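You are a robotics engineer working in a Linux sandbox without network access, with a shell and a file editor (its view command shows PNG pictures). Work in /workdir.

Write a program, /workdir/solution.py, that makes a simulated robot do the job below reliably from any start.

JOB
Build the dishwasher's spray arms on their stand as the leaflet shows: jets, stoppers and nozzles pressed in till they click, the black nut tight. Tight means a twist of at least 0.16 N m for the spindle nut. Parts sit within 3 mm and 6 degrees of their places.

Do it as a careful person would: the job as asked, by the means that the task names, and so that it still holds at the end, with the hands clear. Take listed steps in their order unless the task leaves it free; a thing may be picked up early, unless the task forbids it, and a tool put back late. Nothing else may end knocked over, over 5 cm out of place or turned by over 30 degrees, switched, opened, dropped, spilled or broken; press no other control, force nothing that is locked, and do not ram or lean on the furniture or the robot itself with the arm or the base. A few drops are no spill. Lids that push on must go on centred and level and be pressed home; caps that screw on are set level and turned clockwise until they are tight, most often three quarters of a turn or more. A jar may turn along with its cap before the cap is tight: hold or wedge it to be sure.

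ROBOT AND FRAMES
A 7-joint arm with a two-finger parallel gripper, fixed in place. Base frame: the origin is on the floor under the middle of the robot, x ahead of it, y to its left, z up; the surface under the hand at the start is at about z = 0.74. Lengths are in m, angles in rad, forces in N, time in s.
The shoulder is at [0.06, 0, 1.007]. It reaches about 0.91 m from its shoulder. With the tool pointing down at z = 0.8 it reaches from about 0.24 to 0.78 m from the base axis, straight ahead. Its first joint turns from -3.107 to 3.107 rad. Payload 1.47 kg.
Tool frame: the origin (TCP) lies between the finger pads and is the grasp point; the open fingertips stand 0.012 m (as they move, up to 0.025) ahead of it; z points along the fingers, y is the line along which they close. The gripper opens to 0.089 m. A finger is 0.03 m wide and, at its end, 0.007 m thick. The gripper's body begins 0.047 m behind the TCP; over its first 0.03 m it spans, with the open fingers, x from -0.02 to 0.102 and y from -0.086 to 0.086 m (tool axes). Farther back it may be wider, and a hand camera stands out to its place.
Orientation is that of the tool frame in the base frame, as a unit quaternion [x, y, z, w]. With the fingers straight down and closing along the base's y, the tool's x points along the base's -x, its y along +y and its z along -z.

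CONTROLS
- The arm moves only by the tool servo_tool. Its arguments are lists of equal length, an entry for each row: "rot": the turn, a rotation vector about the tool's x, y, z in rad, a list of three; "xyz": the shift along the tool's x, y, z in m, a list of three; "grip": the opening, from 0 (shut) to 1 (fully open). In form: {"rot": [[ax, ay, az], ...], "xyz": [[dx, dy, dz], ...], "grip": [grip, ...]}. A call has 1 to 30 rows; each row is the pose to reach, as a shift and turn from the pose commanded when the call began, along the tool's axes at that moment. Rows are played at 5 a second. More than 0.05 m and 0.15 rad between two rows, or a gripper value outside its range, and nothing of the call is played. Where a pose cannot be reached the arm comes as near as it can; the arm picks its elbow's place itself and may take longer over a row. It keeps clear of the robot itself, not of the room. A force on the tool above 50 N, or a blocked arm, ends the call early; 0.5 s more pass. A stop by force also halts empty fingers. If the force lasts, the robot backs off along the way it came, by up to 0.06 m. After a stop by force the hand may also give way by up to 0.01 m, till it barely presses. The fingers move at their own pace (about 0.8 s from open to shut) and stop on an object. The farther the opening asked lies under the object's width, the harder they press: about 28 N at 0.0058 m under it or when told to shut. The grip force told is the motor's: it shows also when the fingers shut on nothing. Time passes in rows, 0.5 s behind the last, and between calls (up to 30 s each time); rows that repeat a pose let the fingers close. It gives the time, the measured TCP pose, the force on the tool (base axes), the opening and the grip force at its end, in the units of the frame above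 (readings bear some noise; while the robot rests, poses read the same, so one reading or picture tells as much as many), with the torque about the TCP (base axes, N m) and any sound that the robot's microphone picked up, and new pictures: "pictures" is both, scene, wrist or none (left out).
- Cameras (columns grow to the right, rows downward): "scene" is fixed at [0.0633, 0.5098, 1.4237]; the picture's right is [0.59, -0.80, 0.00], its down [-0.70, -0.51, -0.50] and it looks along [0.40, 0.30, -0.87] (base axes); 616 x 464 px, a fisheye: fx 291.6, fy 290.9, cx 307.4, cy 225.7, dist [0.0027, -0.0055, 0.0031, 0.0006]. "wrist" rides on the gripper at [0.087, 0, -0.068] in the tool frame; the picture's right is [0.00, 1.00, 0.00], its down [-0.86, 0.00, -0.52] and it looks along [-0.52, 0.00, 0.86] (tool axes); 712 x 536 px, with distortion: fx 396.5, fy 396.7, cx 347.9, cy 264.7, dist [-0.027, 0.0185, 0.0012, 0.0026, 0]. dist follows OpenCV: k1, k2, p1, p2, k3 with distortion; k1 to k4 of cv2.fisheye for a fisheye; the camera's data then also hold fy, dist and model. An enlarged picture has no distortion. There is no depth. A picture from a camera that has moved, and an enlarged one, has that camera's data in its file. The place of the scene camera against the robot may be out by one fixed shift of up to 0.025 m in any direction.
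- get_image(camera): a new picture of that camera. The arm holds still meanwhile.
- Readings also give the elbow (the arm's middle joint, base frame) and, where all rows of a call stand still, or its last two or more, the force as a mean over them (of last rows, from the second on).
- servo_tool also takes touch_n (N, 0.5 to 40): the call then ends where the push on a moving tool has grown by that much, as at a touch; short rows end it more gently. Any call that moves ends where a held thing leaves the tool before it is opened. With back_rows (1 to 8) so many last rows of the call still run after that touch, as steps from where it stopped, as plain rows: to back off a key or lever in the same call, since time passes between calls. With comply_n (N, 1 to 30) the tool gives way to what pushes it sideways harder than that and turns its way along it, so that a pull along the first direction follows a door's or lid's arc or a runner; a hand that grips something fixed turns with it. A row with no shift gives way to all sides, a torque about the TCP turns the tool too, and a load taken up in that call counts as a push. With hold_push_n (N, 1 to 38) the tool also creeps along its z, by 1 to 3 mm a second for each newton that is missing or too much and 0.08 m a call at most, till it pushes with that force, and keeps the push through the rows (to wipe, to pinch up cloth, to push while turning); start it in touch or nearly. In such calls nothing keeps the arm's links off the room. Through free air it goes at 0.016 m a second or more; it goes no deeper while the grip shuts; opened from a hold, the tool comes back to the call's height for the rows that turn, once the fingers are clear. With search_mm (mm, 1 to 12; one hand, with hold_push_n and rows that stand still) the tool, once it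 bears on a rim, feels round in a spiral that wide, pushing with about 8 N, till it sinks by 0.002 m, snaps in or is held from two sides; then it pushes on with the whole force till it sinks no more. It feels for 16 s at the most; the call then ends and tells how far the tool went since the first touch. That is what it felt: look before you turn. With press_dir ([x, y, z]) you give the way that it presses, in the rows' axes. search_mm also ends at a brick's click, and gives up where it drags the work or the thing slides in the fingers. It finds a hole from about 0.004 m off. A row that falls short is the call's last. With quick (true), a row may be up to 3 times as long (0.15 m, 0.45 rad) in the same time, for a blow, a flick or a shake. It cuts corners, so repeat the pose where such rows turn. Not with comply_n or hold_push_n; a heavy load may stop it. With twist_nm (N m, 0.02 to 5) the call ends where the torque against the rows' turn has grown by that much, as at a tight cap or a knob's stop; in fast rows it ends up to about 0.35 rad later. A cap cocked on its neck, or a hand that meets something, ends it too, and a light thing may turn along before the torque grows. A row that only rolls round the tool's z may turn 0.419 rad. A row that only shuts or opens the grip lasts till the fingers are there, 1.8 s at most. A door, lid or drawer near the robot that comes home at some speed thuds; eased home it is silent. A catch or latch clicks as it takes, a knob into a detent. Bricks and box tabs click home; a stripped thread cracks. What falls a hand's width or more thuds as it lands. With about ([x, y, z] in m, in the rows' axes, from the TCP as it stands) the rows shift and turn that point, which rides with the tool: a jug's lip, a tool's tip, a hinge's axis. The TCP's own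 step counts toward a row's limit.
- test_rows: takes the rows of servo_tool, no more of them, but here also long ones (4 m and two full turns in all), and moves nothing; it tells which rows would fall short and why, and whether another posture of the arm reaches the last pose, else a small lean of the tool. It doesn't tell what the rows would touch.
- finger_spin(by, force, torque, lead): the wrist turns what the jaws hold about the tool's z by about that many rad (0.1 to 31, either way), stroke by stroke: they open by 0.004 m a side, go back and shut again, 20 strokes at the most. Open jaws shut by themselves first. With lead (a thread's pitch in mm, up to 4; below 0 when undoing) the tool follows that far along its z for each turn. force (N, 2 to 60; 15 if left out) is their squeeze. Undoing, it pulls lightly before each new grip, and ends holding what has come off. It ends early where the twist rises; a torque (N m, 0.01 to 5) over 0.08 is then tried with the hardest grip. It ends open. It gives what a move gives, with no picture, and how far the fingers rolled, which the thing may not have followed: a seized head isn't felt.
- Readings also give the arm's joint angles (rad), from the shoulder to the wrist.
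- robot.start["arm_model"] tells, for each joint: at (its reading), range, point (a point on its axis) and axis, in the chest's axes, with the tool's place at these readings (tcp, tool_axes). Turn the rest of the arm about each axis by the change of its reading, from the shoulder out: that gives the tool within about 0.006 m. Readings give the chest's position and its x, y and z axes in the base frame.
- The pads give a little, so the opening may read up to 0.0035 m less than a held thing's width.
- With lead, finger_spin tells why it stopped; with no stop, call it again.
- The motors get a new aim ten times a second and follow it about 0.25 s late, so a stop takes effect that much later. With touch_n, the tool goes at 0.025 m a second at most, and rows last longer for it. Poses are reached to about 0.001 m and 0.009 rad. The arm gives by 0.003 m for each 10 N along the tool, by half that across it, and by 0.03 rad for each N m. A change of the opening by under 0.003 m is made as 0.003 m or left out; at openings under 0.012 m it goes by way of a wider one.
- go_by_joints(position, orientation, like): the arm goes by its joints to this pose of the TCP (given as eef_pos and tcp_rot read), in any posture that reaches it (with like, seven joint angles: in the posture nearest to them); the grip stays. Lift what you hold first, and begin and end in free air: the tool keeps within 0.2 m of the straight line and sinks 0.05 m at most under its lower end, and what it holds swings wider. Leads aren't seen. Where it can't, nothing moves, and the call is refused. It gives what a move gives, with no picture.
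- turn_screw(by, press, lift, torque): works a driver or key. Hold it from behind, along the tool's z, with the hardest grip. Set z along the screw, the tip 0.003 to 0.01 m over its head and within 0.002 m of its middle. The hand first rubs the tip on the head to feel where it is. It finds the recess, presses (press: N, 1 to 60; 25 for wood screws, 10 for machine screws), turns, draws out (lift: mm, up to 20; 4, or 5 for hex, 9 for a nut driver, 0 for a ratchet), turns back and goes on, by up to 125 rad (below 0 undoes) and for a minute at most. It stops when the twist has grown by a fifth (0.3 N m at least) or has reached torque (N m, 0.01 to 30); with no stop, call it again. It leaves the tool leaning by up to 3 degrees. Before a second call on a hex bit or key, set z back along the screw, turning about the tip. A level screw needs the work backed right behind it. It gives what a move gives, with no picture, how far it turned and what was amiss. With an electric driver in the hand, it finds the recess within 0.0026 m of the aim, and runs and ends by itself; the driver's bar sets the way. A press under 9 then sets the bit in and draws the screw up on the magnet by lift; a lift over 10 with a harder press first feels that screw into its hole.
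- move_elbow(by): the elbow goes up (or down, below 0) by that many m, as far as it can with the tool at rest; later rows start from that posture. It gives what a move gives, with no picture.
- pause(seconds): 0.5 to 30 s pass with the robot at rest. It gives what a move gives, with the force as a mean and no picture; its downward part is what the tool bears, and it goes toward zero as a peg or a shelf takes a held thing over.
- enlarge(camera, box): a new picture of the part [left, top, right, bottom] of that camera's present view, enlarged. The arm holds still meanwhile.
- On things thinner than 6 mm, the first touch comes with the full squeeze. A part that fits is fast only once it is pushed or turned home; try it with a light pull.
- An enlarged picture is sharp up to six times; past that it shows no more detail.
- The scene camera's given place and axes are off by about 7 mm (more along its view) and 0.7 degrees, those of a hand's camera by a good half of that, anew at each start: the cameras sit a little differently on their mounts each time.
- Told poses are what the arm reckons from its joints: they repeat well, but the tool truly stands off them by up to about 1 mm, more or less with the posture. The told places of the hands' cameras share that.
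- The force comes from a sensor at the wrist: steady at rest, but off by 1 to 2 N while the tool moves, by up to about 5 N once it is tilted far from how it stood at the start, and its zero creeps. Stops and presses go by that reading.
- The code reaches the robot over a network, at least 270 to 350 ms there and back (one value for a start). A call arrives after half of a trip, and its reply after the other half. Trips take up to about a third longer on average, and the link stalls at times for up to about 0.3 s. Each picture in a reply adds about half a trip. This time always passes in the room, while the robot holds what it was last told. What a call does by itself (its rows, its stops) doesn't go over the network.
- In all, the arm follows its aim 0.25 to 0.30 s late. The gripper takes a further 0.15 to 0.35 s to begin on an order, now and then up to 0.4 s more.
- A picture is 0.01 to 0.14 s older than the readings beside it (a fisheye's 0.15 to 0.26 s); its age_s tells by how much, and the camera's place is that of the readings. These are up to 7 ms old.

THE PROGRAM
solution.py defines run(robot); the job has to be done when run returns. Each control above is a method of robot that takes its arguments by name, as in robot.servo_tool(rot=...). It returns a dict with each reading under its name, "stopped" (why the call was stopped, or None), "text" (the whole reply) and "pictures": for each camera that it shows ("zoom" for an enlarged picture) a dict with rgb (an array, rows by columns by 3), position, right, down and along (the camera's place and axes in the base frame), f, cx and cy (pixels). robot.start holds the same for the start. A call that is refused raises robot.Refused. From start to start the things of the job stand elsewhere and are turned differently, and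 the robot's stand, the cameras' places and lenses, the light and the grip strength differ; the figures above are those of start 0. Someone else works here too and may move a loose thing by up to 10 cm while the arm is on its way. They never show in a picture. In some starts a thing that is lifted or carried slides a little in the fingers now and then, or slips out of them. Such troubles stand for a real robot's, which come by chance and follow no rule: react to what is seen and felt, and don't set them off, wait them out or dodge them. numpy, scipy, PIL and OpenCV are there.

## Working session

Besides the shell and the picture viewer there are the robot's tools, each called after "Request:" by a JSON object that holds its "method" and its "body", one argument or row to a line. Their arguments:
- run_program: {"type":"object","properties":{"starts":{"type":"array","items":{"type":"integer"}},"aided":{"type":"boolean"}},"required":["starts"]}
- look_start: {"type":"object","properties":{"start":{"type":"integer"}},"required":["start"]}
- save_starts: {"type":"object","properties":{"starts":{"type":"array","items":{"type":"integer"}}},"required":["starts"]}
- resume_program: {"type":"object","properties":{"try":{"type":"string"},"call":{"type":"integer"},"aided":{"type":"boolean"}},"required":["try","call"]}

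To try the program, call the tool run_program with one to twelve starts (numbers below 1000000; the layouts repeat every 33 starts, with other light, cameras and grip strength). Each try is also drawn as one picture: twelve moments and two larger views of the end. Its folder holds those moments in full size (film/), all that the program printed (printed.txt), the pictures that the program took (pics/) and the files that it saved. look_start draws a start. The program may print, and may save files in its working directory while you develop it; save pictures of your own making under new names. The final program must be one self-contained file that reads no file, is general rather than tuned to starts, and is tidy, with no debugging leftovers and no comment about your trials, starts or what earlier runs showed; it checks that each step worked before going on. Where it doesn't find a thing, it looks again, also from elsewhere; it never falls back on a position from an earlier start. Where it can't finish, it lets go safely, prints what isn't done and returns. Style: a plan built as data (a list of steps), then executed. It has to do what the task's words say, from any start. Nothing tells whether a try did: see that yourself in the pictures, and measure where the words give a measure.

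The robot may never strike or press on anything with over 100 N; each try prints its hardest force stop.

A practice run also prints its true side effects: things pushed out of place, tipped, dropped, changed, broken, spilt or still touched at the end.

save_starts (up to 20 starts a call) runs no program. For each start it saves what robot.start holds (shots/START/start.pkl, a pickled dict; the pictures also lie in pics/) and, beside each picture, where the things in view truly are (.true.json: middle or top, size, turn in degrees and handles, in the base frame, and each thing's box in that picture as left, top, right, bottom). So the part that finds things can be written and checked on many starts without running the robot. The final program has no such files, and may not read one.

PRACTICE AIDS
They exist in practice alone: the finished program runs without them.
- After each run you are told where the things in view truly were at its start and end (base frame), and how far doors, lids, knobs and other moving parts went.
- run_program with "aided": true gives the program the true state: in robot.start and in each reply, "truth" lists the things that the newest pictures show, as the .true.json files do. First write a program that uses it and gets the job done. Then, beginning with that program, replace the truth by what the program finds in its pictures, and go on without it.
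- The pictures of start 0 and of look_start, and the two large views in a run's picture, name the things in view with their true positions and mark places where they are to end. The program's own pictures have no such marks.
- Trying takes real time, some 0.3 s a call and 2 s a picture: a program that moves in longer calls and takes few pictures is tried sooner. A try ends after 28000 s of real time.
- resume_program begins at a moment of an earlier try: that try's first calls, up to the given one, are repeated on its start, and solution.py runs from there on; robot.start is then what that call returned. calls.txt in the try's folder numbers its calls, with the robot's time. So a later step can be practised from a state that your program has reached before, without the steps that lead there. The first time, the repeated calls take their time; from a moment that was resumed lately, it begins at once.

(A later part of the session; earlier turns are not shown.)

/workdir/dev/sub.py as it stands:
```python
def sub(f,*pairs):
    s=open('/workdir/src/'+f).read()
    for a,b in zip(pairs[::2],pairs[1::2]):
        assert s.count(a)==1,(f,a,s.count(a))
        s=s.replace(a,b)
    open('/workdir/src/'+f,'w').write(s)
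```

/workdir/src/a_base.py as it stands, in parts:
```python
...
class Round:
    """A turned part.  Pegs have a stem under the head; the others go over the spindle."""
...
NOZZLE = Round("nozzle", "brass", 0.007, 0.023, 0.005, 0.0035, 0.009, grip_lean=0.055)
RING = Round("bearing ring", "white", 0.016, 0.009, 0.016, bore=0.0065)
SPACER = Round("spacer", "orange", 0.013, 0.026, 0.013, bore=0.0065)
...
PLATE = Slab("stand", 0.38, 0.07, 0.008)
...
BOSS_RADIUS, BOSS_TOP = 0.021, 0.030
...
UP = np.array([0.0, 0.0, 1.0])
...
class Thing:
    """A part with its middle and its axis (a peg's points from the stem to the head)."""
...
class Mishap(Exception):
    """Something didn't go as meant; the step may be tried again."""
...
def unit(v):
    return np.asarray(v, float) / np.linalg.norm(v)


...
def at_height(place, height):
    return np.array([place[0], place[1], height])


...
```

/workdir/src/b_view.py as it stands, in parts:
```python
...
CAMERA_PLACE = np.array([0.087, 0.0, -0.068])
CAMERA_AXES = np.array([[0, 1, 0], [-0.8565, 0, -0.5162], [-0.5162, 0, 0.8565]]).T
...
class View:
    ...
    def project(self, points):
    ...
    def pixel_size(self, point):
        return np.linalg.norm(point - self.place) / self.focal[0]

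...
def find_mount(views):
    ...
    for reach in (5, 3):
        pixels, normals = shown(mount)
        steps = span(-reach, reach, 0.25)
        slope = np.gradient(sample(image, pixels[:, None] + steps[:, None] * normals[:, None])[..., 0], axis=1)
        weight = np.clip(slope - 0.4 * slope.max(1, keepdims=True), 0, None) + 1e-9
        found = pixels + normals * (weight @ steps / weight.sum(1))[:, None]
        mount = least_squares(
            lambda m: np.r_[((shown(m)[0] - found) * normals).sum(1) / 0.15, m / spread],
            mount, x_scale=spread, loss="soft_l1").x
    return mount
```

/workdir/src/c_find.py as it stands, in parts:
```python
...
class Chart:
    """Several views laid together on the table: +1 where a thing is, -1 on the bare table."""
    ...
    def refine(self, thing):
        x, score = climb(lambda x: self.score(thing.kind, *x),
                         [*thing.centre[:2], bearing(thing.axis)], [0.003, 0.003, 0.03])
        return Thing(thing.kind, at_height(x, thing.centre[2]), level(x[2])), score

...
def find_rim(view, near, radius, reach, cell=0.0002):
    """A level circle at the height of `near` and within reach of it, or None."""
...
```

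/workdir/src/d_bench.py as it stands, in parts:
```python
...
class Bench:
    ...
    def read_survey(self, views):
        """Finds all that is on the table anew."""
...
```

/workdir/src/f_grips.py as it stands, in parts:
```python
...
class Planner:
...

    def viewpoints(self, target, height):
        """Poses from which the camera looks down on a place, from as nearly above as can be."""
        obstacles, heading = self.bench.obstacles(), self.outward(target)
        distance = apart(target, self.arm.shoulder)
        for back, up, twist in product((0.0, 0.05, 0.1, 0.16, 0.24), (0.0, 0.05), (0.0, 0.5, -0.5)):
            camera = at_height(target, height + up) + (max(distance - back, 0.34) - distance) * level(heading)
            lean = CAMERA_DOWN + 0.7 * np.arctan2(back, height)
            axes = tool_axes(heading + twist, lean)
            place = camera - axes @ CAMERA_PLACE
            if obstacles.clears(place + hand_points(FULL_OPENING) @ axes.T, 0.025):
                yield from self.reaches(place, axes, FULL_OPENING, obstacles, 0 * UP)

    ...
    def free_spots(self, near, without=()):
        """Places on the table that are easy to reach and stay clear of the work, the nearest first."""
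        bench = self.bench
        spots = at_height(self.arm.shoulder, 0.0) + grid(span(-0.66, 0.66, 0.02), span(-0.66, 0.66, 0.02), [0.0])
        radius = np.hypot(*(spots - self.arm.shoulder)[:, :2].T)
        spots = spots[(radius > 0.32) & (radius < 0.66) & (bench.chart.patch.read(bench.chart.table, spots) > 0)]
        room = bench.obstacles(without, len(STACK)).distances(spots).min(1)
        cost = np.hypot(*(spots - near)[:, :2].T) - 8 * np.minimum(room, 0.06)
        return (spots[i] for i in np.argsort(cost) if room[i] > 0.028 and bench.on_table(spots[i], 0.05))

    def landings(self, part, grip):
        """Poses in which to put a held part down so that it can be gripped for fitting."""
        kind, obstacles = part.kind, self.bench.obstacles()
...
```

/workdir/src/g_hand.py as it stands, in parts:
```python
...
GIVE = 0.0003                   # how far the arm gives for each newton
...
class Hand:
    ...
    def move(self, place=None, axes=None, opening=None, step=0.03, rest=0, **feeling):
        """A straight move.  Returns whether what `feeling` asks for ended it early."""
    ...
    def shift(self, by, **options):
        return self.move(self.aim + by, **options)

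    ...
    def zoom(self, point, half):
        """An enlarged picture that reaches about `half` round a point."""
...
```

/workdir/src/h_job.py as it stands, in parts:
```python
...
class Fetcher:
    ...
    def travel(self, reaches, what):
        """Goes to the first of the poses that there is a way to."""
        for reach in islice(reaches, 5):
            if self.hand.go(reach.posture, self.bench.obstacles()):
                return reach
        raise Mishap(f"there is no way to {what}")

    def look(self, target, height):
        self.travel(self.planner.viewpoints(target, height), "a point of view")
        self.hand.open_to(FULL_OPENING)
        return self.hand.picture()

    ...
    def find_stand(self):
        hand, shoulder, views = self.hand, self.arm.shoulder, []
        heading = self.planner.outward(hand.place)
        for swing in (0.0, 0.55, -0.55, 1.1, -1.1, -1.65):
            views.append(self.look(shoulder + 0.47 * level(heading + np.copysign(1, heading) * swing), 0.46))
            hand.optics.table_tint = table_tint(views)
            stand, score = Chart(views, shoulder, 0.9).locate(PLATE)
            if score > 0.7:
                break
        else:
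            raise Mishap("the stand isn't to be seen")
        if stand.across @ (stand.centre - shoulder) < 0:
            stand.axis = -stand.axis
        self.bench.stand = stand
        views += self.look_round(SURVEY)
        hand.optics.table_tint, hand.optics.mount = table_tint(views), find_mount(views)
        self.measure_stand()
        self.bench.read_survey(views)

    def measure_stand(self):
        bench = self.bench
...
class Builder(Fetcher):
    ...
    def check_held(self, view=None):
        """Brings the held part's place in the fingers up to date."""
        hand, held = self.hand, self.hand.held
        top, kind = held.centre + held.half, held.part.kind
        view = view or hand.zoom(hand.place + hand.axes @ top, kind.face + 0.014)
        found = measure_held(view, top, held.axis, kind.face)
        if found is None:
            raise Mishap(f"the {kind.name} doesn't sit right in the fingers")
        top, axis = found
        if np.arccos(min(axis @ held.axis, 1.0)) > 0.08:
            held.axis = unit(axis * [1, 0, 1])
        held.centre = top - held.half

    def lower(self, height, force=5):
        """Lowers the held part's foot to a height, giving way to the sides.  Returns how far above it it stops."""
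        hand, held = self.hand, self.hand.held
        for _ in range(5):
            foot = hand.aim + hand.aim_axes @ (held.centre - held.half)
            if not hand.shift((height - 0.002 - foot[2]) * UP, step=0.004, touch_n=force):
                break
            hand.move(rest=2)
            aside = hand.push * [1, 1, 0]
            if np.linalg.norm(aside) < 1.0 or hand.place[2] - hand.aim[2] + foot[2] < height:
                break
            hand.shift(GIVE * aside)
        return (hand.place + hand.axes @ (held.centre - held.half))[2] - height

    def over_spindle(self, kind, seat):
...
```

```bash
cd /workdir; head -70 runs/029_start0/log.txt | cut -c1-220; tail -1 runs/029_start0/log.txt
```

```text
0 STEP find the stand and the parts 0s
16   rim 21.0 [453.1 313.2  30. ] [ 1. -1.  0.]
16  stand [454.1 312.2   4. ] -44.972087499809724 mount [-0.0007 -0.0023 -0.0063  0.0142  0.0011 -0.0015]
16  survey ['jet board', 'wash arm', 'rinse arm', 'nozzle board'] True 0 {'jet': 6, 'stopper': 2, 'nozzle': 4, 'spacer': 1, 'bearing ring': 2, 'spindle nut': 1}
16 STEP clear the stand 47s
19     mv [375.4 349.3 156.3] d [-0.   0.2 -0.6] F [ 0.1 -0.3  0.2] T [ 0.04 -0.02  0.06] o 26.5
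21   refit jet [401.  371.3  16.2] [-0.5 -0.1  0. ] 0.0 [0.94]
22  grip jet [400.5 371.1  16.2] [0.16 0.99 0.  ] ready True lean -0.14 roll 0.0 shift -0.015 op 0.027
23     mv [402.9 387.7  35.7] d [-0.3  0.1 -0.1] F [0.3 0.  0. ] T [0.04 0.01 0.  ] o 26.5
24     mv [402.8 387.6  35.8] d [-0.4 -0.  -0. ] F [0.2 0.  0. ] T [0.02 0.   0.  ] o 16.8
30    servo_tool None stopped in row 1: the force on the tool changed by as much as was aske
30     mv [416.2 155.8  28.1] d [0.  0.  0.1] F [-0.2  0.   0.4] T [ 0.04  0.   -0.02] o 16.8
32     mv [416.1 156.   29.1] d [-0.1  0.2  0.5] F [-0.1  0.1 -0.2] T [ 0.03  0.   -0.02] o 26.7
33  put jet [400.  160.1   8.2]
33 STEP put the bearing ring over the spindle 104s
35     mv [534.3 125.8 157.1] d [ 0.3 -0.3  0.2] F [ 0.  -0.1  0.2] T [ 0.06 -0.08  0.07] o 88.8
37     mv [534.3 125.8 157.2] d [ 0.3 -0.3  0.3] F [-0.2 -0.1  0.1] T [ 0.07 -0.1   0.08] o 37.2
40   rim 16.0 [570.2 133.8   9. ] [ 0.2 -0.1  0. ]
40   refit bearing ring [570.8 135.1   4.5] [-0.4 -1.3  0. ] 0.0 [0.87]
41  grip bearing ring [570.3 133.7   4.5] [0. 0. 1.] ready True lean 0.0 roll 0.0 shift 0.0 op 0.042
42     mv [570.7 133.6  25.5] d [ 0.4 -0.1  0.1] F [0.1 0.  0.4] T [ 0.03 -0.02  0.  ] o 42.4
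43     mv [570.4 133.5  25.3] d [ 0.1 -0.2 -0.1] F [0.  0.2 0.2] T [ 0.   -0.03  0.  ] o 30.8
47   held 16.0 [ 0.   0.  16.4] (array([-2.7,  0.1,  2.5]), array([-0.,  0., -0.]))
49     mv [456.3 314.3 156.1] d [0.2 0.4 0.2] F [-0.1  0.1  0. ] T [ 0.   -0.03 -0.01] o 30.8
50    servo_tool None stopped in row 5: the force on the tool changed by as much as was aske
50     mv [455.2 313.7 144.2] d [0.  0.  0.2] F [-0.5 -0.5  0.6] T [ 0.01 -0.02  0.  ] o 30.8
51     mv [455.5 313.9 144.5] d [0.3 0.2 0.5] F [-0.3 -0.3  0.5] T [ 0.01 -0.03  0.  ] o 30.8
52 MISHAP the bearing ring doesn't go down the spindle
56    servo_tool None stopped in row 1: the force on the tool changed by as much as was aske
56     mv [500.1 119.8  25.4] d [0.  0.  0.2] F [-0.1  0.1  0.5] T [0.02 0.01 0.  ] o 30.8
58     mv [500.3 120.1  26.4] d [0.2 0.3 0.5] F [0.  0.1 0.2] T [ 0.03  0.   -0.01] o 42.0
59  put bearing ring [500.  120.1   4.5]
61     mv [460.9 109.8 157. ] d [-0.8  0.1  0.1] F [ 0.  -0.1  0.2] T [ 0.05 -0.09  0.07] o 88.8
63     mv [460.9 109.8 157. ] d [-0.8  0.1  0.1] F [ 0.  -0.1  0.2] T [ 0.05 -0.08  0.08] o 42.4
65   rim 16.0 [500.3 120.    9. ] [0.2 0.  0. ]
65   refit bearing ring [500.7 120.3   4.5] [-0.2 -0.3  0. ] 0.0 [0.84]
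66  grip bearing ring [500.5 120.    4.5] [0. 0. 1.] ready True lean 0.0 roll 0.0 shift 0.0 op 0.042
67     mv [500.4 119.8  25.6] d [-0.1 -0.2  0.2] F [-0.1 -0.2  0. ] T [ 0.01 -0.01 -0.01] o 42.4
68     mv [500.1 119.7  25.1] d [-0.4 -0.3 -0.3] F [-0.3 -0.3 -0.1] T [ 0.03 -0.03 -0.01] o 30.8
72   held 16.0 [ 0.   0.  16.4] (array([-2.8,  0.1,  2.1]), array([-0.003, -0.   , -0.   ]))
74     mv [456.3 314.  155.9] d [0.1 0.  0.3] F [ 0.   0.1 -0.3] T [ 0.05 -0.06  0.  ] o 30.8
75    servo_tool None stopped in row 5: the force on the tool changed by as much as was aske
75     mv [456.2 313.8 144.6] d [0.  0.  0.1] F [-0.2 -0.1  0.3] T [ 0.   -0.02  0.  ] o 30.8
76     mv [456.5 314.  145. ] d [0.3 0.2 0.5] F [0.2 0.1 0.3] T [ 0.03 -0.03  0.  ] o 30.8
77 MISHAP the bearing ring doesn't go down the spindle
81    servo_tool None stopped in row 1: the force on the tool changed by as much as was aske
81     mv [500.2 120.6  25.3] d [0.  0.  0.2] F [0.1 0.2 0.6] T [ 0.   -0.02 -0.01] o 30.8
83     mv [500.  120.3  26.2] d [-0.2 -0.3  0.4] F [-0.1  0.   0.1] T [ 0.03 -0.04 -0.01] o 42.0
84  put bearing ring [500.  120.1   4.5]
86     mv [462.1 109.4 157.2] d [ 0.4 -0.3  0.3] F [ 0.  -0.1 -0.1] T [ 0.05 -0.09  0.07] o 88.8
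88     mv [462.1 109.4 157.1] d [ 0.4 -0.3  0.2] F [ 0.   0.  -0.1] T [ 0.05 -0.09  0.06] o 42.4
90   rim 16.0 [499.9 120.4   9. ] [0.3 0.1 0. ]
90   refit bearing ring [500.9 121.2   4.5] [-0.6 -0.8  0. ] 0.0 [0.86]
91  grip bearing ring [500.3 120.4   4.5] [0. 0. 1.] ready True lean 0.0 roll 0.0 shift 0.0 op 0.042
92     mv [500.4 120.2  25.4] d [ 0.1 -0.2 -0. ] F [0.2 0.2 0.2] T [ 0.02 -0.01  0.  ] o 42.4
93     mv [500.2 120.2  25.2] d [-0.1 -0.2 -0.2] F [0.1 0.2 0.2] T [ 0.03 -0.03 -0.01] o 30.8
97   held 16.0 [ 0.   0.  16.4] (array([-3.1,  0.1,  2.3]), array([-0.002,  0.001, -0.   ]))
99     mv [456.2 313.9 155.9] d [-0.2 -0.2  0.2] F [ 0.  -0.1  0.3] T [ 0.04 -0.07 -0.01] o 30.8
100    servo_tool None stopped in row 5: the force on the tool changed by as much as was aske
100     mv [455.8 313.8 144.1] d [0. 0. 0.] F [-0.4 -0.3  0.1] T [ 0.02 -0.04 -0.01] o 30.8
101     mv [456.1 314.  144.5] d [0.3 0.2 0.4] F [0. 0. 0.] T [ 0.02 -0.06 -0.01] o 30.8
102 MISHAP the bearing ring doesn't go down the spindle
106    servo_tool None stopped in row 1: the force on the tool changed by as much as was aske
106     mv [500.  119.9  25.4] d [0.  0.  0.1] F [-0.2  0.   0.3] T [ 0.03 -0.06 -0.01] o 30.8
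108     mv [500.  120.   26.4] d [0.  0.1 0.5] F [ 0.  -0.1  0.1] T [ 0.05 -0.05 -0.01] o 42.0
109  put bearing ring [500.  120.1   4.5]
111     mv [461.5 109.8 156.9] d [-0.2  0.1 -0. ] F [ 0.   0.3 -0.2] T [ 0.   -0.12  0.04] o 88.8
113     mv [461.5 109.8 156.9] d [-0.2  0.1 -0. ] F [ 0.1  0.3 -0.1] T [ 0.01 -0.1   0.04] o 42.0
115   rim 16.0 [499.7 120.3   9. ] [0.3 0.  0. ]
115   refit bearing ring [500.3 120.6   4.5] [-0.3 -0.3  0. ] 0.0 [0.85]
159 END 256s
```

```bash
cd /workdir/dev; python3 - <<'E'
from sub import sub
sub('b_view.py','''            mount, x_scale=spread, loss="soft_l1").x
    return mount
''','''            mount, x_scale=spread, loss="soft_l1").x
    return mount


def square_mount(optics, sightings):
    """Turns the camera's mount about the fingertips till some (view, place) agree.  Returns that place."""
    mount, places = optics.mount, np.array([place for _, place in sightings])
    pixels = [view.project(place) for view, place in sightings]
    pivot = CAMERA_AXES.T @ ([0.0, 0.0, 0.008] - CAMERA_PLACE)

    def misfit(x):
        tilt = np.array([x[0], x[1], 0.0])
        optics.mount = mount + np.r_[np.cross(pivot, tilt), tilt]
        place = places.mean(0) + [x[2], x[3], 0.0]
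        errors = [(view.project(place) - pixel) * view.pixel_size(place) for (view, _), pixel in zip(sightings, pixels)]
        return np.r_[np.ravel(errors) / 0.0003, x[:2] / 0.005]

    x = least_squares(misfit, np.zeros(4), x_scale=0.003).x
    misfit(x)
    return places.mean(0) + [x[2], x[3], 0.0]
''')
sub('f_grips.py','def viewpoints(self, target, height):','def viewpoints(self, target, height, twists=(0.0, 0.5, -0.5)):',
'(0.0, 0.05), (0.0, 0.5, -0.5)):','(0.0, 0.05), twists):')
sub('h_job.py','''        bench = self.bench
        view = self.look(bench.stand.centre, 0.3)
        near, _ = Chart([view], bench.stand.centre, 0.25, cell=0.002).refine(bench.stand)
        stand = measure_stand(view, near)
        top = at_height(stand.centre, BOSS_TOP)
        boss = find_rim(self.hand.zoom(top, 0.04), top, BOSS_RADIUS, 0.01, 0.0004)
        if boss is None:
            raise Mishap("the stand's spindle isn't to be seen")
        bench.stand = Thing(PLATE, at_height(boss, PLATE.height / 2), stand.axis)
''','''        """The plate's direction and, from several sides, the place of the spindle."""
        hand, bench, sightings = self.hand, self.bench, []
        view = self.look(bench.stand.centre, 0.3)
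        near, _ = Chart([view], bench.stand.centre, 0.25, cell=0.002).refine(bench.stand)
        stand = measure_stand(view, near)
        top = at_height(stand.centre, BOSS_TOP)
        for side in (0, 1, -1):
            if side:
                self.travel(self.planner.viewpoints(top, 0.3, side * np.array([1.5, 1.2, 0.9])), "a point of view")
            view = hand.zoom(top, 0.04)
            boss = find_rim(view, top, BOSS_RADIUS, 0.01, 0.0004)
            if boss is None:
                raise Mishap("the stand's spindle isn't to be seen")
            sightings.append((view, boss))
        bench.stand = Thing(PLATE, at_height(square_mount(hand.optics, sightings), PLATE.height / 2), stand.axis)
''','''        self.measure_stand()
        self.bench.read_survey(views)
''','''        self.bench.read_survey(views)
        self.measure_stand()
''','''        top, axis = found
        if np.arccos(min(axis @ held.axis, 1.0)) > 0.08:
            held.axis = unit(axis * [1, 0, 1])
        held.centre = top - held.half
''','''        slide, axis, ray = found[0] - top, found[1], unit(top - CAMERA_PLACE)
        aside = slide - (slide @ ray) * ray
        if np.arccos(min(axis @ held.axis, 1.0)) > 0.08:
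            held.axis = unit(axis * [1, 0, 1])
        held.centre = top + (aside if np.linalg.norm(aside) < 0.0015 else slide) - held.half
''','''        for _ in range(5):
            foot = hand.aim + hand.aim_axes @ (held.centre - held.half)
            if not hand.shift((height - 0.002 - foot[2]) * UP, step=0.004, touch_n=force):
                break
            hand.move(rest=2)
            aside = hand.push * [1, 1, 0]
            if np.linalg.norm(aside) < 1.0 or hand.place[2] - hand.aim[2] + foot[2] < height:
                break
            hand.shift(GIVE * aside)
        return (hand.place + hand.axes @ (held.centre - held.half))[2] - height
''','''        goal = height - (hand.aim_axes @ (held.centre - held.half))[2]
        for _ in range(5):
            if not hand.move(at_height(hand.aim, goal - 0.002), step=0.004, touch_n=force):
                break
            if hand.place[2] < goal + 0.0015:
                break
            touched = hand.place[2]
            hand.shift(-0.002 * UP, rest=2)
            aside = hand.push * [1, 1, 0]
            if np.linalg.norm(aside) < 1.5 and hand.place[2] > touched - 0.001:
                break
            hand.shift(GIVE * hand.push)
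        return hand.place[2] - goal
''')
sub('a_base.py','RING = Round("bearing ring", "white", 0.016, 0.009, 0.016,','RING = Round("bearing ring", "white", 0.016, 0.009, 0.0155,')
E
python3 mk.py log.py
```

```text
1997 lines
```

Request:
{"method": "run_program", "body": {
  "starts": [0]
}}

```text
start 0: the program ran to its end; ended at 1457 s after 786 calls; force stops 0; side effects: none; picture: runs/030_start0/film.png
truly, at the start (base frame, m): bearing ring middle [0.57, 0.134, 0.744], turned 30.0 degrees; wash arm middle [0.553, 0.374, 0.749], turned 138.0 degrees; spacer middle [0.778, 0.053, 0.753], turned -165.0 degrees; rinse arm middle [0.358, 0.278, 0.748], turned -39.0 degrees; bearing ring middle [0.676, -0.085, 0.744], turned -159.0 degrees; wash jet middle [0.363, 0.656, 0.749], turned 111.0 degrees; wash jet middle [0.424, 0.636, 0.748], turned 148.0 degrees; wash jet middle [0.481, 0.358, 0.748], turned 26.0 degrees; wash jet middle [0.121, 0.415, 0.748], turned 146.0 degrees; wash jet middle [0.4, 0.37, 0.756], turned -100.0 degrees; wash jet middle [0.419, 0.544, 0.748], turned 75.0 degrees; flush stopper middle [0.208, 0.682, 0.748], turned -154.0 degrees; flush stopper middle [0.383, 0.452, 0.748], turned -178.0 degrees; rinse nozzle middle [0.721, -0.045, 0.747], turned 98.0 degrees; rinse nozzle middle [0.424, 0.099, 0.747], turned -21.0 degrees; rinse nozzle middle [0.73, 0.212, 0.747], turned -33.0 degrees
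truly, at the end (base frame, m): wash arm middle [0.452, 0.311, 0.788], turned -45.0 degrees; spacer middle [0.452, 0.311, 0.81], turned -127.0 degrees; rinse arm middle [0.452, 0.311, 0.831], turned -129.0 degrees; bearing ring middle [0.452, 0.311, 0.843], turned -107.0 degrees; wash jet middle [0.544, 0.219, 0.801], turned -145.0 degrees; wash jet middle [0.36, 0.403, 0.801], turned 159.0 degrees; wash jet middle [0.516, 0.247, 0.801], turned -95.0 degrees; wash jet middle [0.388, 0.374, 0.801], turned 179.0 degrees; wash jet middle [0.417, 0.346, 0.801], turned 163.0 degrees; wash jet middle [0.488, 0.276, 0.801], turned -101.0 degrees; flush stopper middle [0.573, 0.191, 0.801], turned -152.0 degrees; rinse nozzle middle [0.529, 0.406, 0.843], turned 147.0 degrees; rinse nozzle middle [0.413, 0.263, 0.843], turned -41.0 degrees; rinse nozzle middle [0.491, 0.359, 0.843], turned 131.0 degrees; rinse nozzle middle [0.376, 0.216, 0.843], turned -43.0 degrees; spindle nut middle [0.452, 0.311, 0.859], turned 30.0 degrees
press a nozzle into the rinse arm at +0.122 m: the nozzle doesn't click in
The spray arms are built.
```

View /workdir/runs/030_start0/film.png

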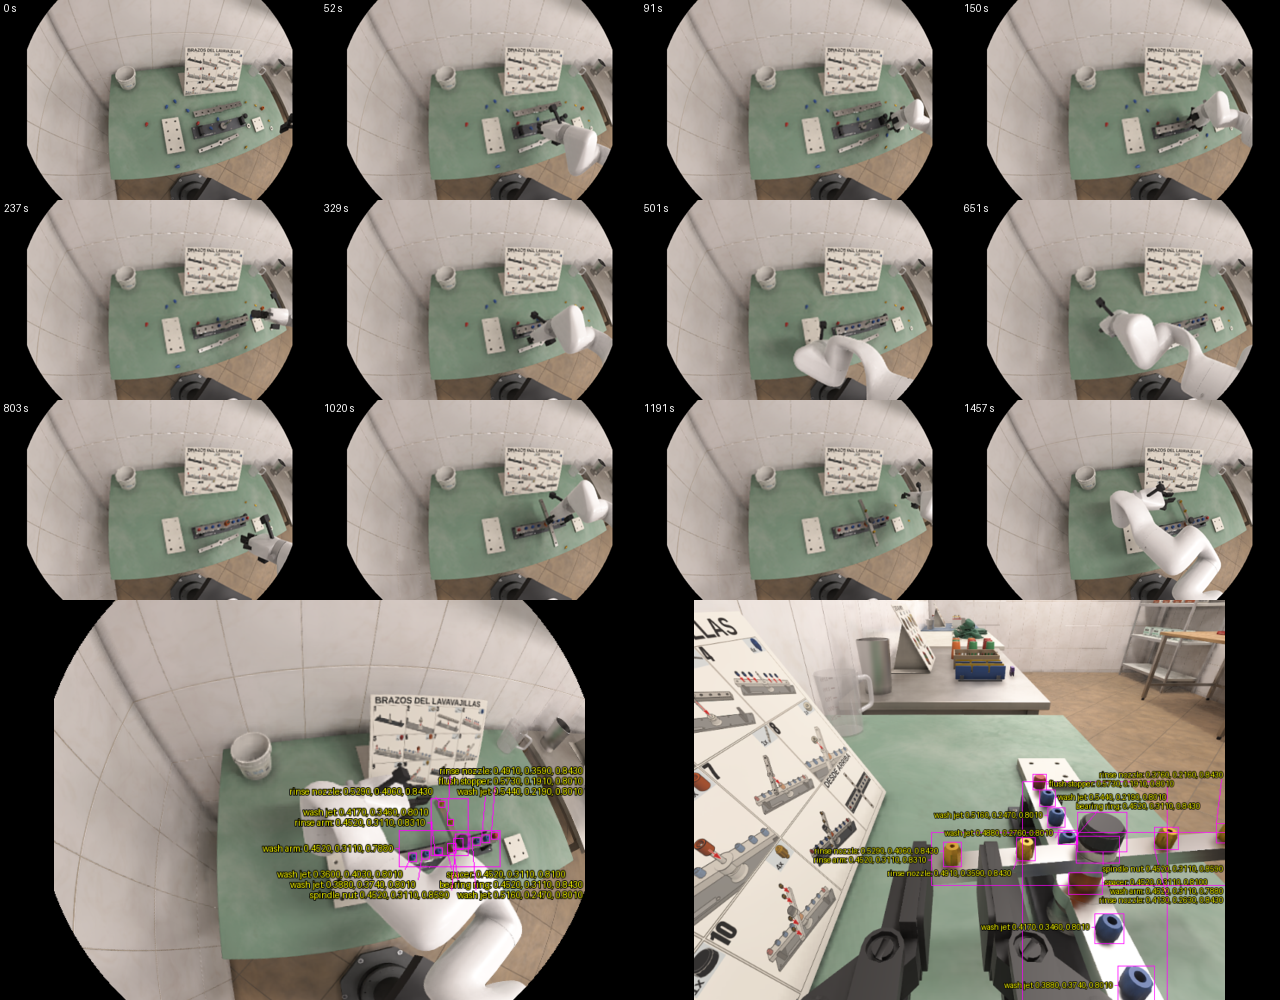

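```bash
cd /workdir; grep -v "  mv" runs/030_start0/log.txt | grep -v "refit\| grip \|force on the tool changed" | cut -c1-150 | sed 's/array//g; s/  */ /g' | head -170
```

```text
0 STEP find the stand and the parts 0s
13 survey ['jet board', 'wash arm', 'rinse arm', 'nozzle board'] True 0 {'jet': 6, 'stopper': 2, 'nozzle': 4, 'spacer': 1, 'bearing ring': 2, 'spindl
16 rim 21.0 [453.3 313.5 30. ] [ 1. -1. 0.]
19 rim 21.0 [453.3 313.5 30. ] [-2.2 -1.6 0. ]
24 rim 21.0 [453.3 313.5 30. ] [-0.7 -2.3 0. ]
24 stand [452.3 311.6 4. ] -45.023234096385096 mount [-0.0006 -0.0029 -0.0062 0.0088 0.0007 -0.001 ]
24 STEP clear the stand 78s
42 put jet [500. 120.1 8.2]
42 STEP put the bearing ring over the spindle 129s
50 rim 15.5 [569.8 134.2 9. ] [ 0.3 -0.9 0. ]
57 held 15.5 [ 0. 0. 16.4] (([ 1. , 0.1, -0.6]), ([-0.001, 0.005, -0. ]))
63 STEP put the wash arm over the spindle 194s
69 rim 7.0 [555.1 373.8 18. ] [-2.2 0.6 0. ]
78 held 7.0 [-40. 0. 7.] (([-6.9, 0.3, 4.4]), ([-0.043, -0.02 , 0.001]))
87 STEP press a jet into the wash arm at -0.050 m 283s
100 rim 6.6 [417. 346.9 57. ] [-0.6 0.5 0. ]
101 held 6.2 [-1.9 0. 20.1] (([ 6. , -0. , -5.7]), ([ 0.001, -0.006, 0.007]))
103 rim 6.6 [416.3 347.4 57. ] [ 0.4 -0.6 0. ]
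103 held 6.2 [-1.8 -0. 20.2] (([ 5.9, -0. , -5.8]), ([ 0.001, -0.004, 0.01 ]))
114 servo_tool snap 
119 STEP press a jet into the wash arm at +0.050 m 359s
138 rim 6.6 [487.6 276.2 57. ] [0.1 0.2 0. ]
139 held 6.2 [-1.9 0. 20.1] (([ 5.8, 0.1, -5.2]), ([0. , 0.013, 0.001]))
141 rim 6.6 [487.7 276.4 57. ] [-0.7 -0.1 0. ]
141 held 6.2 [-1.7 0.1 20.4] (([ 5.5, 0. , -5.4]), ([0.001, 0.006, 0.006]))
152 servo_tool snap 
157 STEP press a jet into the wash arm at -0.090 m 412s
172 rim 6.6 [388.7 375.2 57. ] [-0.1 0.3 0. ]
173 held 6.2 [-1.9 0. 20.1] (([ 5.8, 0.1, -5.4]), ([ 0., 0., -0.]))
175 rim 6.6 [388.6 375.5 57. ] [-0.2 -0.4 0. ]
175 held 6.2 [-1.8 0.1 20.3] (([ 5.7, -0. , -5.6]), ([0. , 0.004, 0.003]))
186 servo_tool snap 
191 STEP press a jet into the wash arm at +0.090 m 455s
212 put jet [480. 440.1 8.2]
226 rim 6.6 [515.9 247.9 57. ] [0.3 0.9 0. ]
227 held 6.2 [-1.9 0. 20.1] (([ 4.7, 0.1, -5.3]), ([-0. , 0.011, -0. ]))
229 rim 6.6 [516.2 248.8 57. ] [-0.2 -0.4 0. ]
229 held 6.2 [-2.2 0.1 19.8] (([ 5. , -0. , -4.9]), ([0.001, 0.005, 0.005]))
240 servo_tool snap 
245 STEP press a jet into the wash arm at -0.130 m 519s
262 put jet [420. 540.1 8.2]
277 rim 6.6 [360.4 403.5 57. ] [0. 0.2 0. ]
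278 held 6.2 [-1.9 0. 20.1] (([ 4.9, 0.1, -5.6]), ([-0.001, 0.01 , -0.01 ]))
280 rim 6.6 [360.4 403.8 57. ] [0.2 0.1 0. ]
280 held 6.2 [-2.3 0.1 19.8] (([ 5.3, 0. , -5.2]), ([ 0. , 0.003, -0. ]))
291 servo_tool snap 
296 STEP press a jet into the wash arm at +0.130 m 580s
314 put jet [420. 540.1 8.2]
329 rim 6.6 [544.2 219.6 57. ] [-0. 0.9 0. ]
330 held 6.2 [-1.9 0. 20.1] (([ 4.8, 0.1, -5.2]), ([-0.001, 0.005, -0.004]))
332 rim 6.6 [544.1 220.5 57. ] [ 0.7 -0.2 0. ]
332 held 6.2 [-2.1 0.1 19.9] (([ 5., -0., -5.]), ([0. , 0.006, 0.003]))
343 servo_tool snap 
348 STEP press a stopper into the wash arm at -0.170 m 643s
366 rim 6.6 [332.1 431.8 57. ] [0.4 0.8 0. ]
367 held 6.2 [-1.9 0. 20.2] (([ 6.1, 0.1, -5.6]), ([-0. , 0.011, -0.001]))
369 rim 6.6 [332.5 432.6 57. ] [-0.4 0.2 0. ]
369 held 6.2 [-1.7 0.1 20.5] (([ 5.7, -0. , -5.7]), ([0.001, 0.01 , 0.005]))
382 servo_tool snap 
387 STEP press a stopper into the wash arm at +0.170 m 691s
404 put stopper [200. 640.1 8.2]
417 rim 6.6 [572.5 191.3 57. ] [0.7 1.7 0. ]
418 held 6.2 [-1.9 0. 20.1] (([ 5.4, 0.1, -5.1]), ([-0.001, 0.013, -0.005]))
420 rim 6.6 [573.1 193. 57. ] [ 0.1 -0.1 0. ]
420 held 6.2 [-1.8 0.1 20.3] (([ 5.2, -0. , -5.2]), ([0.001, 0.009, 0.005]))
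433 servo_tool snap 
438 STEP put the spacer over the spindle 755s
445 rim 13.0 [778. 53.2 26. ] [0.2 0.1 0. ]
455 put spacer [700. 140.1 13. ]
461 rim 13.0 [699.8 140.9 26. ] [0.4 0. 0. ]
468 held 13.0 [0. 0. 0.1] (([-3.4, 0.1, 2.2]), ([-0. , 0.003, -0. ]))
474 STEP put the rinse arm over the spindle 799s
480 rim 7.0 [358.2 279.2 16. ] [ 0.4 -1.1 0. ]
487 held 7.0 [-35. 0. 10.4] (([-5.6, 0.2, 4.4]), ([-0.044, -0.024, 0.001]))
493 STEP put the bearing ring over the spindle 822s
500 rim 15.5 [676.1 -84.2 9. ] [ 0.4 -0.6 0. ]
507 held 15.5 [ 0. 0. 16.4] (([0.2, 0.1, 0. ]), ([ 0.001, 0.005, -0. ]))
513 STEP set the nut on the spindle 846s
520 rim 14.1 [623.4 183.1 19. ] None
527 held 14.1 [0. 0. 8.3] (([-2.4, 0.1, -0.1]), ([-0.001, 0.012, 0. ]))
540 STEP tighten the nut 875s
543 finger_spin None the twist at the wrist rose to the torque asked for
548 STEP press a nozzle into the rinse arm at -0.062 m 1013s
562 rim 5.0 [408.4 267.7 99. ] [0.1 0.7 0. ]
563 held 5.0 [-4. 0. 20.7] (([ 2.3, 0.1, -1.7]), ([0. , 0.002, 0.006]))
565 rim 5.0 [408.6 268.5 99. ] [ 0.6 -0.3 0. ]
565 held 5.0 [-3.7 0.1 21. ] (([ 2.1, -0. , -2.1]), ([0.001, 0.003, 0.009]))
573 servo_tool snap 
578 STEP press a nozzle into the rinse arm at +0.062 m 1069s
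594 rim 5.0 [496.2 355.4 99. ] [-1.2 1.5 0. ]
595 held 5.0 [-3.9 0. 22.2] (([ 2.1, 0.1, -1.1]), ([-0. , 0.007, -0.003]))
597 rim 5.0 [494.9 356.9 99. ] [-0.5 0.3 0. ]
597 held 5.0 [-3.4 0.1 22.7] (([ 1.6, 0. , -1.5]), ([-0. , 0.006, -0.004]))
607 servo_tool snap 
612 STEP press a nozzle into the rinse arm at -0.122 m 1147s
630 rim 5.0 [366. 225.3 99. ] [ 3.7 -3.6 0. ]
631 held 5.0 [-4. 0. 20.7] (([ 2.5, 0.1, -1.4]), ([ 0. , -0.003, 0.005]))
633 rim 5.0 [369.7 221.7 99. ] [ 0.6 -0.5 0. ]
633 held 5.0 [-3.5 0.1 21.2] (([ 2.1, -0. , -2. ]), ([ 0. , -0.001, 0.008]))
645 servo_tool snap 
650 STEP press a nozzle into the rinse arm at +0.122 m 1243s
668 rim 5.0 [538.6 397.8 99. ] [-5.4 5.2 0. ]
669 held 5.0 [-4. 0. 20.7] (([ 1.2, 0.1, -1.6]), ([0. , 0.002, 0.007]))
671 rim 5.0 [533.2 403. 99. ] [-0.4 0.2 0. ]
671 held 5.0 [-4.2 0.1 20.5] (([ 1.5, -0. , -1.5]), ([0. , 0.003, 0.008]))
697 rim 5.0 [538.6 397.8 99. ] [-9.4 8.7 0. ]
698 held 5.0 [-4.2 0.1 20.5] (([12.5, -0. , -3.1]), ([ 0.001, -0.002, 0.013]))
700 rim 5.0 [529.2 406.5 99. ] [-0.5 0.4 0. ]
700 held 5.0 [ 8.4 0.1 17.4] (([ 0.1, -0. , -0.1]), ([ 0.001, -0.001, 0.017]))
718 rim 5.0 [538.6 397.8 99. ] [-8.8 8.2 0. ]
719 held 5.0 [ 8.4 0.1 17.4] (([ 0.1, 0. , -0.1]), ([ 0.001, -0.001, 0.015]))
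721 rim 5.0 [529.7 406. 99. ] [-0.1 0. 0. ]
721 held 5.0 [ 8.4 0.1 17.4] (([ 0.1, -0. , -0.1]), ([ 0.001, -0. , 0.017]))
740 MISHAP the nozzle doesn't click in
748 put nozzle [700. -39.9 6.7]
763 rim 5.0 [538.6 397.8 99. ] [-9.2 8.3 0. ]
764 held 5.0 [-4. 0. 20.7] (([ 1.5, 0.1, -1.2]), ([-0. , -0.004, -0.002]))
766 rim 5.0 [529.4 406. 99. ] [-0.3 0.1 0. ]
766 held 5.0 [-3.8 0.1 20.9] (([ 1.5, -0. , -1.5]), ([ 0. , -0.002, 0.001]))
781 servo_tool snap 
786 END 1589s
```

```bash
cd /workdir; awk '($1>=528 && $1<=548) || ($1>=566 && $1<=577) || ($1>=634 && $1<=648) || ($1>=672 && $1<=696)|| ($1>=767 && $1<=784) || ($1>=104 && $1<=117)' runs/030_start0/log.txt | cut -c1-150 | sed 's/array//g; s/  */ /g'
```

```text
105 mv [396.1 346.8 91.5] d [-0.4 -0. 0.1] F [-0.3 0.3 0.1] T [-0.06 -0.07 0.1 ] o 16.8
106 mv [396.5 346.8 81.7] d [ 0. -0. 0.3] F [ 0.8 -0.7 0.6] T [-0.05 -0.16 0.16] o 16.8
107 mv [396.5 346.8 79.6] d [-0.2 0.2 -0.3] F [ 0.2 -0.4 -0.3] T [-0.05 -0.11 0.14] o 16.8
108 mv [396.6 346.6 78.7] d [-0.2 0.1 0.3] F [ 0.1 -0.3 -0.2] T [-0.05 -0.1 0.15] o 16.8
109 mv [396.9 347.1 78.1] d [0.1 0.7 1.2] F [-0.3 -0.5 3.3] T [-0.06 -0.15 0.1 ] o 16.8
110 mv [396.8 347.1 77.9] d [0.1 0.8 2.5] F [ 0. -0.3 6.1] T [-0.06 -0.21 0.1 ] o 16.8
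111 mv [396.8 347.2 77.9] d [0.1 1. 4. ] F [-0.5 -1. 8.4] T [-0.08 -0.24 0.11] o 16.8
112 mv [396.9 347.2 77.8] d [0.3 1.3 5.4] F [-1.2 -1.5 10.6] T [-0.1 -0.27 0.1 ] o 16.8
113 mv [396.9 347.1 77.6] d [0.7 1.7 6.7] F [-1.3 -0.4 13.8] T [-0.07 -0.34 0.11] o 16.8
114 servo_tool snap 
114 mv [396.8 346.6 76.4] d [1. 1.3 7. ] F [-1.3 -1.5 14.8] T [-0.11 -0.33 0.08] o 16.8
115 mv [396.9 346.4 76.9] d [ 1.1 1.1 -0.5] F [ 3.6 2.1 -1.3] T [ 0. -0.21 0.16] o 16.8
117 mv [396.5 346.1 77. ] d [-0.4 0.2 -0. ] F [ 0.2 -0.6 -0.3] T [-0.05 -0.12 0.18] o 22.8
529 mv [453.7 313.1 155.4] d [-0.4 -0.1 0.2] F [-0.1 0. -0.1] T [ 0. -0.03 -0.01] o 32.8
530 servo_tool None stopped in row 5: the force on the tool changed by as much as was aske
530 mv [454.4 313.3 143.9] d [0. 0. 0.1] F [0.3 0.4 0.4] T [-0.03 -0.08 -0.02] o 32.8
531 mv [454.4 313.3 143.9] d [0. 0. 2.1] F [-1.4 -0.8 4.1] T [-0.09 -0.02 -0.02] o 32.8
533 servo_tool None stopped in row 3: the force on the tool changed by as much as was aske
533 mv [454.4 313.3 143.9] d [0. 0. 0.3] F [0.6 0.6 1.1] T [-0.04 -0.06 -0.02] o 32.8
534 mv [454.4 313.3 143.9] d [0. 0. 2.3] F [1.3 1.2 3.2] T [-0.08 -0.03 -0.01] o 32.8
536 servo_tool None stopped in row 2: the force on the tool changed by as much as was aske
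536 mv [454.4 313.3 143.9] d [0. 0. 0.4] F [0.2 0.3 1.3] T [-0.03 -0.06 -0.01] o 32.8
537 mv [454.4 313.3 143.9] d [0. 0. 2.4] F [-1.2 -0.8 4.1] T [-0.06 -0.03 -0.01] o 32.8
539 mv [454.4 313.3 143.9] d [0. 0. 0.] F [0.1 0.1 0.1] T [-0.01 -0.02 -0.01] o 46.1
540 STEP tighten the nut 875s
543 finger_spin None the twist at the wrist rose to the torque asked for
544 mv [452.5 311.1 138.5] d [0. 0. 0.] F [-0.1 -0.3 0. ] T [ 0.06 -0.05 0. ] o 34.0
545 mv [452.5 311. 138.5] d [ 0. -0.1 0. ] F [ 0. -0.6 -0.2] T [ 0.12 -0.04 0.23] o 34.0
546 mv [452.5 311. 138.5] d [ 0. -0.1 0. ] F [-0.1 -0.7 -0.2] T [ 0.14 -0.06 0.27] o 34.0
547 mv [452.4 311. 138.5] d [-0.1 -0.1 0. ] F [ 0.2 0.2 -0.1] T [-0.01 -0.01 0. ] o 50.0
548 STEP press a nozzle into the rinse arm at -0.062 m 1013s
567 mv [424.3 253.3 133.1] d [0.3 0.3 0. ] F [-0.1 0.5 0.2] T [ 0. 0.09 -0.12] o 14.0
568 mv [423.8 252.8 120. ] d [-0.2 -0.2 1.9] F [-2.6 -2.9 6.8] T [ 0.02 0.24 -0.08] o 14.0
569 mv [423.5 252.9 119.5] d [0.3 0.8 2.9] F [-1.2 -2.2 7.5] T [ 0.06 0.22 -0.08] o 14.0
570 mv [423.5 252.6 118.8] d [0.6 1.1 3.7] F [0. 0.3 8.6] T [ 0.11 0.18 -0.17] o 14.0
571 mv [423.3 252.8 117.7] d [0.4 1.2 4.1] F [ 0.1 -1.1 10.6] T [ 0.14 0.24 -0.17] o 14.0
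572 mv [423.4 252.8 117.2] d [0.5 1.6 5.1] F [-0.5 -0.6 12.2] T [ 0.16 0.26 -0.15] o 14.0
573 servo_tool snap 
573 mv [423.7 252.7 114.2] d [1. 1.7 3.6] F [-0.2 0.4 8.8] T [ 0.1 0.15 -0.15] o 14.0
574 mv [423.6 251.9 118.2] d [0.9 0.9 0.1] F [1.9 1.8 0.1] T [ 0.04 0.04 -0.22] o 14.0
576 mv [423.7 251.9 118.1] d [0.4 0.3 0. ] F [ 0.1 -0.1 0.5] T [-0.02 0.06 -0.13] o 19.6
635 mv [384.8 206.2 132.6] d [-0.7 0.7 -0.3] F [0. 0.4 0.6] T [-0.04 0.04 -0.13] o 14.0
636 mv [384.7 206. 118.4] d [-0.8 0.5 0.5] F [-0.7 -0.8 2.9] T [-0.01 0.11 -0.12] o 14.0
637 mv [384.9 206.2 117.6] d [-0.4 0.9 1.2] F [-1. -0.9 4.5] T [ 0.02 0.14 -0.14] o 14.0
638 mv [384.6 206.2 116.9] d [-0.4 1.2 2. ] F [0.3 0.1 6. ] T [ 0.08 0.13 -0.19] o 14.0
639 mv [385. 206. 116.2] d [-0. 0.9 2.8] F [-1. -0.9 7.9] T [ 0.08 0.18 -0.15] o 14.0
640 mv [384.9 205.9 115.6] d [0.2 1.1 3.7] F [ 0.4 0.1 10.7] T [ 0.17 0.21 -0.17] o 14.0
641 mv [385. 205.9 115.1] d [0.1 1.1 4.7] F [ 0.1 0. 12.3] T [ 0.19 0.24 -0.17] o 14.0
642 mv [385. 206. 114.1] d [0.1 1.2 5.2] F [ 0. -0.2 14.4] T [ 0.2 0.27 -0.15] o 14.0
643 mv [386.1 205.6 110.9] d [1.2 0.8 3.5] F [1.5 0.3 9.7] T [ 0.12 0.14 -0.21] o 14.0
644 mv [385.2 206.4 110. ] d [-0.1 1.5 4.1] F [ 0.1 -0.3 11.9] T [ 0.16 0.23 -0.18] o 14.0
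645 servo_tool snap 
645 mv [385.6 206.1 107.2] d [0.2 1.3 2.8] F [0.5 0.5 9.5] T [ 0.15 0.16 -0.17] o 14.0
646 mv [385.5 205.6 117.7] d [ 0.1 0.8 -0.2] F [ 0.2 0. -0.2] T [-0.03 0.04 -0.19] o 14.0
648 mv [385.5 205.7 117.7] d [ 0.1 0.9 -0.2] F [-0.2 -0.1 0.1] T [-0.02 0.05 -0.17] o 19.6
673 mv [518.2 417.2 133.5] d [-0.3 0.3 0.2] F [-0.2 0.1 0.1] T [-0.05 -0.01 0.13] o 14.0
674 mv [518.6 416.5 119.8] d [ 0.1 -0.4 1.5] F [ 0.3 -0.2 2.4] T [-0.09 -0.02 0.09] o 14.0
675 mv [518.8 416.5 118.9] d [ 0.2 -0.4 2.1] F [-0.1 -0.6 4.3] T [-0.12 -0.04 0.08] o 14.0
676 mv [518.5 416.7 118.1] d [-0.1 0. 2.8] F [-0.8 -1.6 5.4] T [-0.19 -0.06 0.1 ] o 14.0
677 mv [518.9 416.3 117.7] d [0.6 0.1 3.9] F [-0.9 -1.5 7. ] T [-0.21 -0.07 0.05] o 14.0
678 mv [519.2 416. 117.5] d [1.1 0.2 5.2] F [ 0.4 -0.3 8. ] T [-0.21 -0.14 0.12] o 14.0
679 mv [519.4 415.8 117. ] d [1.2 0.1 6.2] F [-0.1 -0.3 9.8] T [-0.23 -0.14 0.1 ] o 14.0
680 mv [519.5 416. 116.6] d [1.4 0.4 7.3] F [-0.2 -1.2 11.2] T [-0.27 -0.15 0.08] o 14.0
681 mv [519.5 415.7 115.9] d [1.4 0.5 8.1] F [ 0.9 0.1 12.6] T [-0.28 -0.22 0.15] o 14.0
682 mv [520.1 415.5 115.4] d [1.7 0.2 9.1] F [-1. -0.9 13.6] T [-0.33 -0.18 0.08] o 14.0
683 mv [520.1 415.5 115. ] d [ 2. 0.5 10.2] F [-0.1 -0.4 15. ] T [-0.35 -0.24 0.11] o 14.0
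684 mv [520.2 415.2 114.6] d [ 2.2 0.3 11.3] F [-0.4 -0.7 16.9] T [-0.38 -0.24 0.1 ] o 14.0
685 mv [520.4 415.2 112.9] d [ 2.5 0.5 11.1] F [-0.7 -1. 17.4] T [-0.41 -0.25 0.08] o 14.0
686 mv [520.4 415.2 112.1] d [ 2.7 0.8 11.8] F [ 0.7 0.3 18. ] T [-0.36 -0.29 0.12] o 14.0
687 mv [520.6 415.1 111.1] d [ 2.7 0.7 12.3] F [-0.7 -1. 18.5] T [-0.38 -0.25 0.1 ] o 14.0
688 mv [520.5 414.9 110. ] d [ 2.8 0.8 12.7] F [ 0.7 0.3 19.1] T [-0.39 -0.3 0.08] o 14.0
689 mv [520.9 414.7 109.3] d [ 3. 0.5 13.5] F [ 0.6 0.3 19.6] T [-0.37 -0.29 0.1 ] o 14.0
690 mv [520.9 414.6 107.3] d [ 2.8 0.3 13. ] F [ 0.8 0.1 19.4] T [-0.37 -0.29 0.14] o 14.0
691 mv [521.2 414.6 104.8] d [ 2.9 0.2 12. ] F [-0.9 -1.2 18.9] T [-0.38 -0.24 0.11] o 14.0
692 mv [520.8 414.9 104.6] d [ 2.7 0.9 13.3] F [ 0.5 -0.3 19.4] T [-0.36 -0.27 0.14] o 13.6
693 mv [521.1 414.7 103.4] d [ 2.9 0.8 13.6] F [ 0.7 0.4 19.5] T [-0.37 -0.3 0.12] o 13.6
694 mv [521.4 414.5 103.1] d [ 3. 0.5 14.8] F [-0.3 -0.4 22.3] T [-0.47 -0.3 0.08] o 13.6
768 mv [514.4 420.7 133.5] d [-0.2 0.1 0.5] F [-0.1 0.2 0.7] T [-0.03 0. 0.07] o 13.6
769 mv [514.4 420.9 118.7] d [-0.2 0.3 0.7] F [-0.1 -0.3 1.6] T [-0.08 -0.04 0.06] o 13.6
770 mv [514.5 420.6 117.4] d [-0. 0. 0.9] F [-0.6 -0.2 2.6] T [-0.11 -0.07 0.08] o 13.6
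771 mv [514.6 420.6 116.6] d [0.3 0.1 1.6] F [-0.7 -0.2 3.6] T [-0.09 -0.05 0.07] o 13.6
772 mv [514.4 420.3 116. ] d [ 0.3 -0.1 2.5] F [0.5 1. 4.4] T [-0.11 -0.12 0.1 ] o 13.6
773 mv [514.6 420.5 115.2] d [ 0.3 -0.2 3.2] F [-1.2 -1.6 6.1] T [-0.18 -0.08 0.05] o 13.6
774 mv [514.6 420.2 114.8] d [ 0.7 -0.1 4.3] F [0.5 0.5 6.2] T [-0.15 -0.14 0.06] o 13.6
775 mv [515. 420.3 114.2] d [ 0.9 -0.1 5.2] F [-1.7 -2.5 8.2] T [-0.22 -0.1 0.06] o 13.6
776 mv [515. 419.6 113. ] d [ 1.4 -0.1 5.5] F [-0.2 -0.3 9.3] T [-0.14 -0.12 0.09] o 13.6
777 mv [514.7 419.9 112.4] d [1.2 0.3 6.4] F [0.9 0.6 9.8] T [-0.18 -0.21 0.12] o 13.6
778 mv [515.1 419.5 111.8] d [ 1.3 -0.2 7.3] F [-0.8 -1. 11.4] T [-0.23 -0.18 0.06] o 13.6
779 mv [514.9 419.6 110.7] d [1.4 0.2 7.7] F [ 0.3 -0.2 11.9] T [-0.24 -0.22 0.09] o 13.6
780 mv [514.9 419.8 110.2] d [1.3 0.4 8.7] F [-1.4 -1.7 13.6] T [-0.3 -0.19 0.01] o 13.6
781 servo_tool snap 
781 mv [514.8 419.5 107.5] d [1.6 0.6 7.5] F [ 0.5 0.9 11.7] T [-0.24 -0.18 0.11] o 13.6
782 mv [513.2 420.6 118.2] d [-0. 1.7 0.2] F [2.2 3.3 0.3] T [ 0. -0.1 0.1] o 13.6
784 mv [513.6 419.8 118.2] d [-0.3 -0.1 0.1] F [ 0.1 0.1 -0.2] T [-0.07 -0.04 0.05] o 19.6
```

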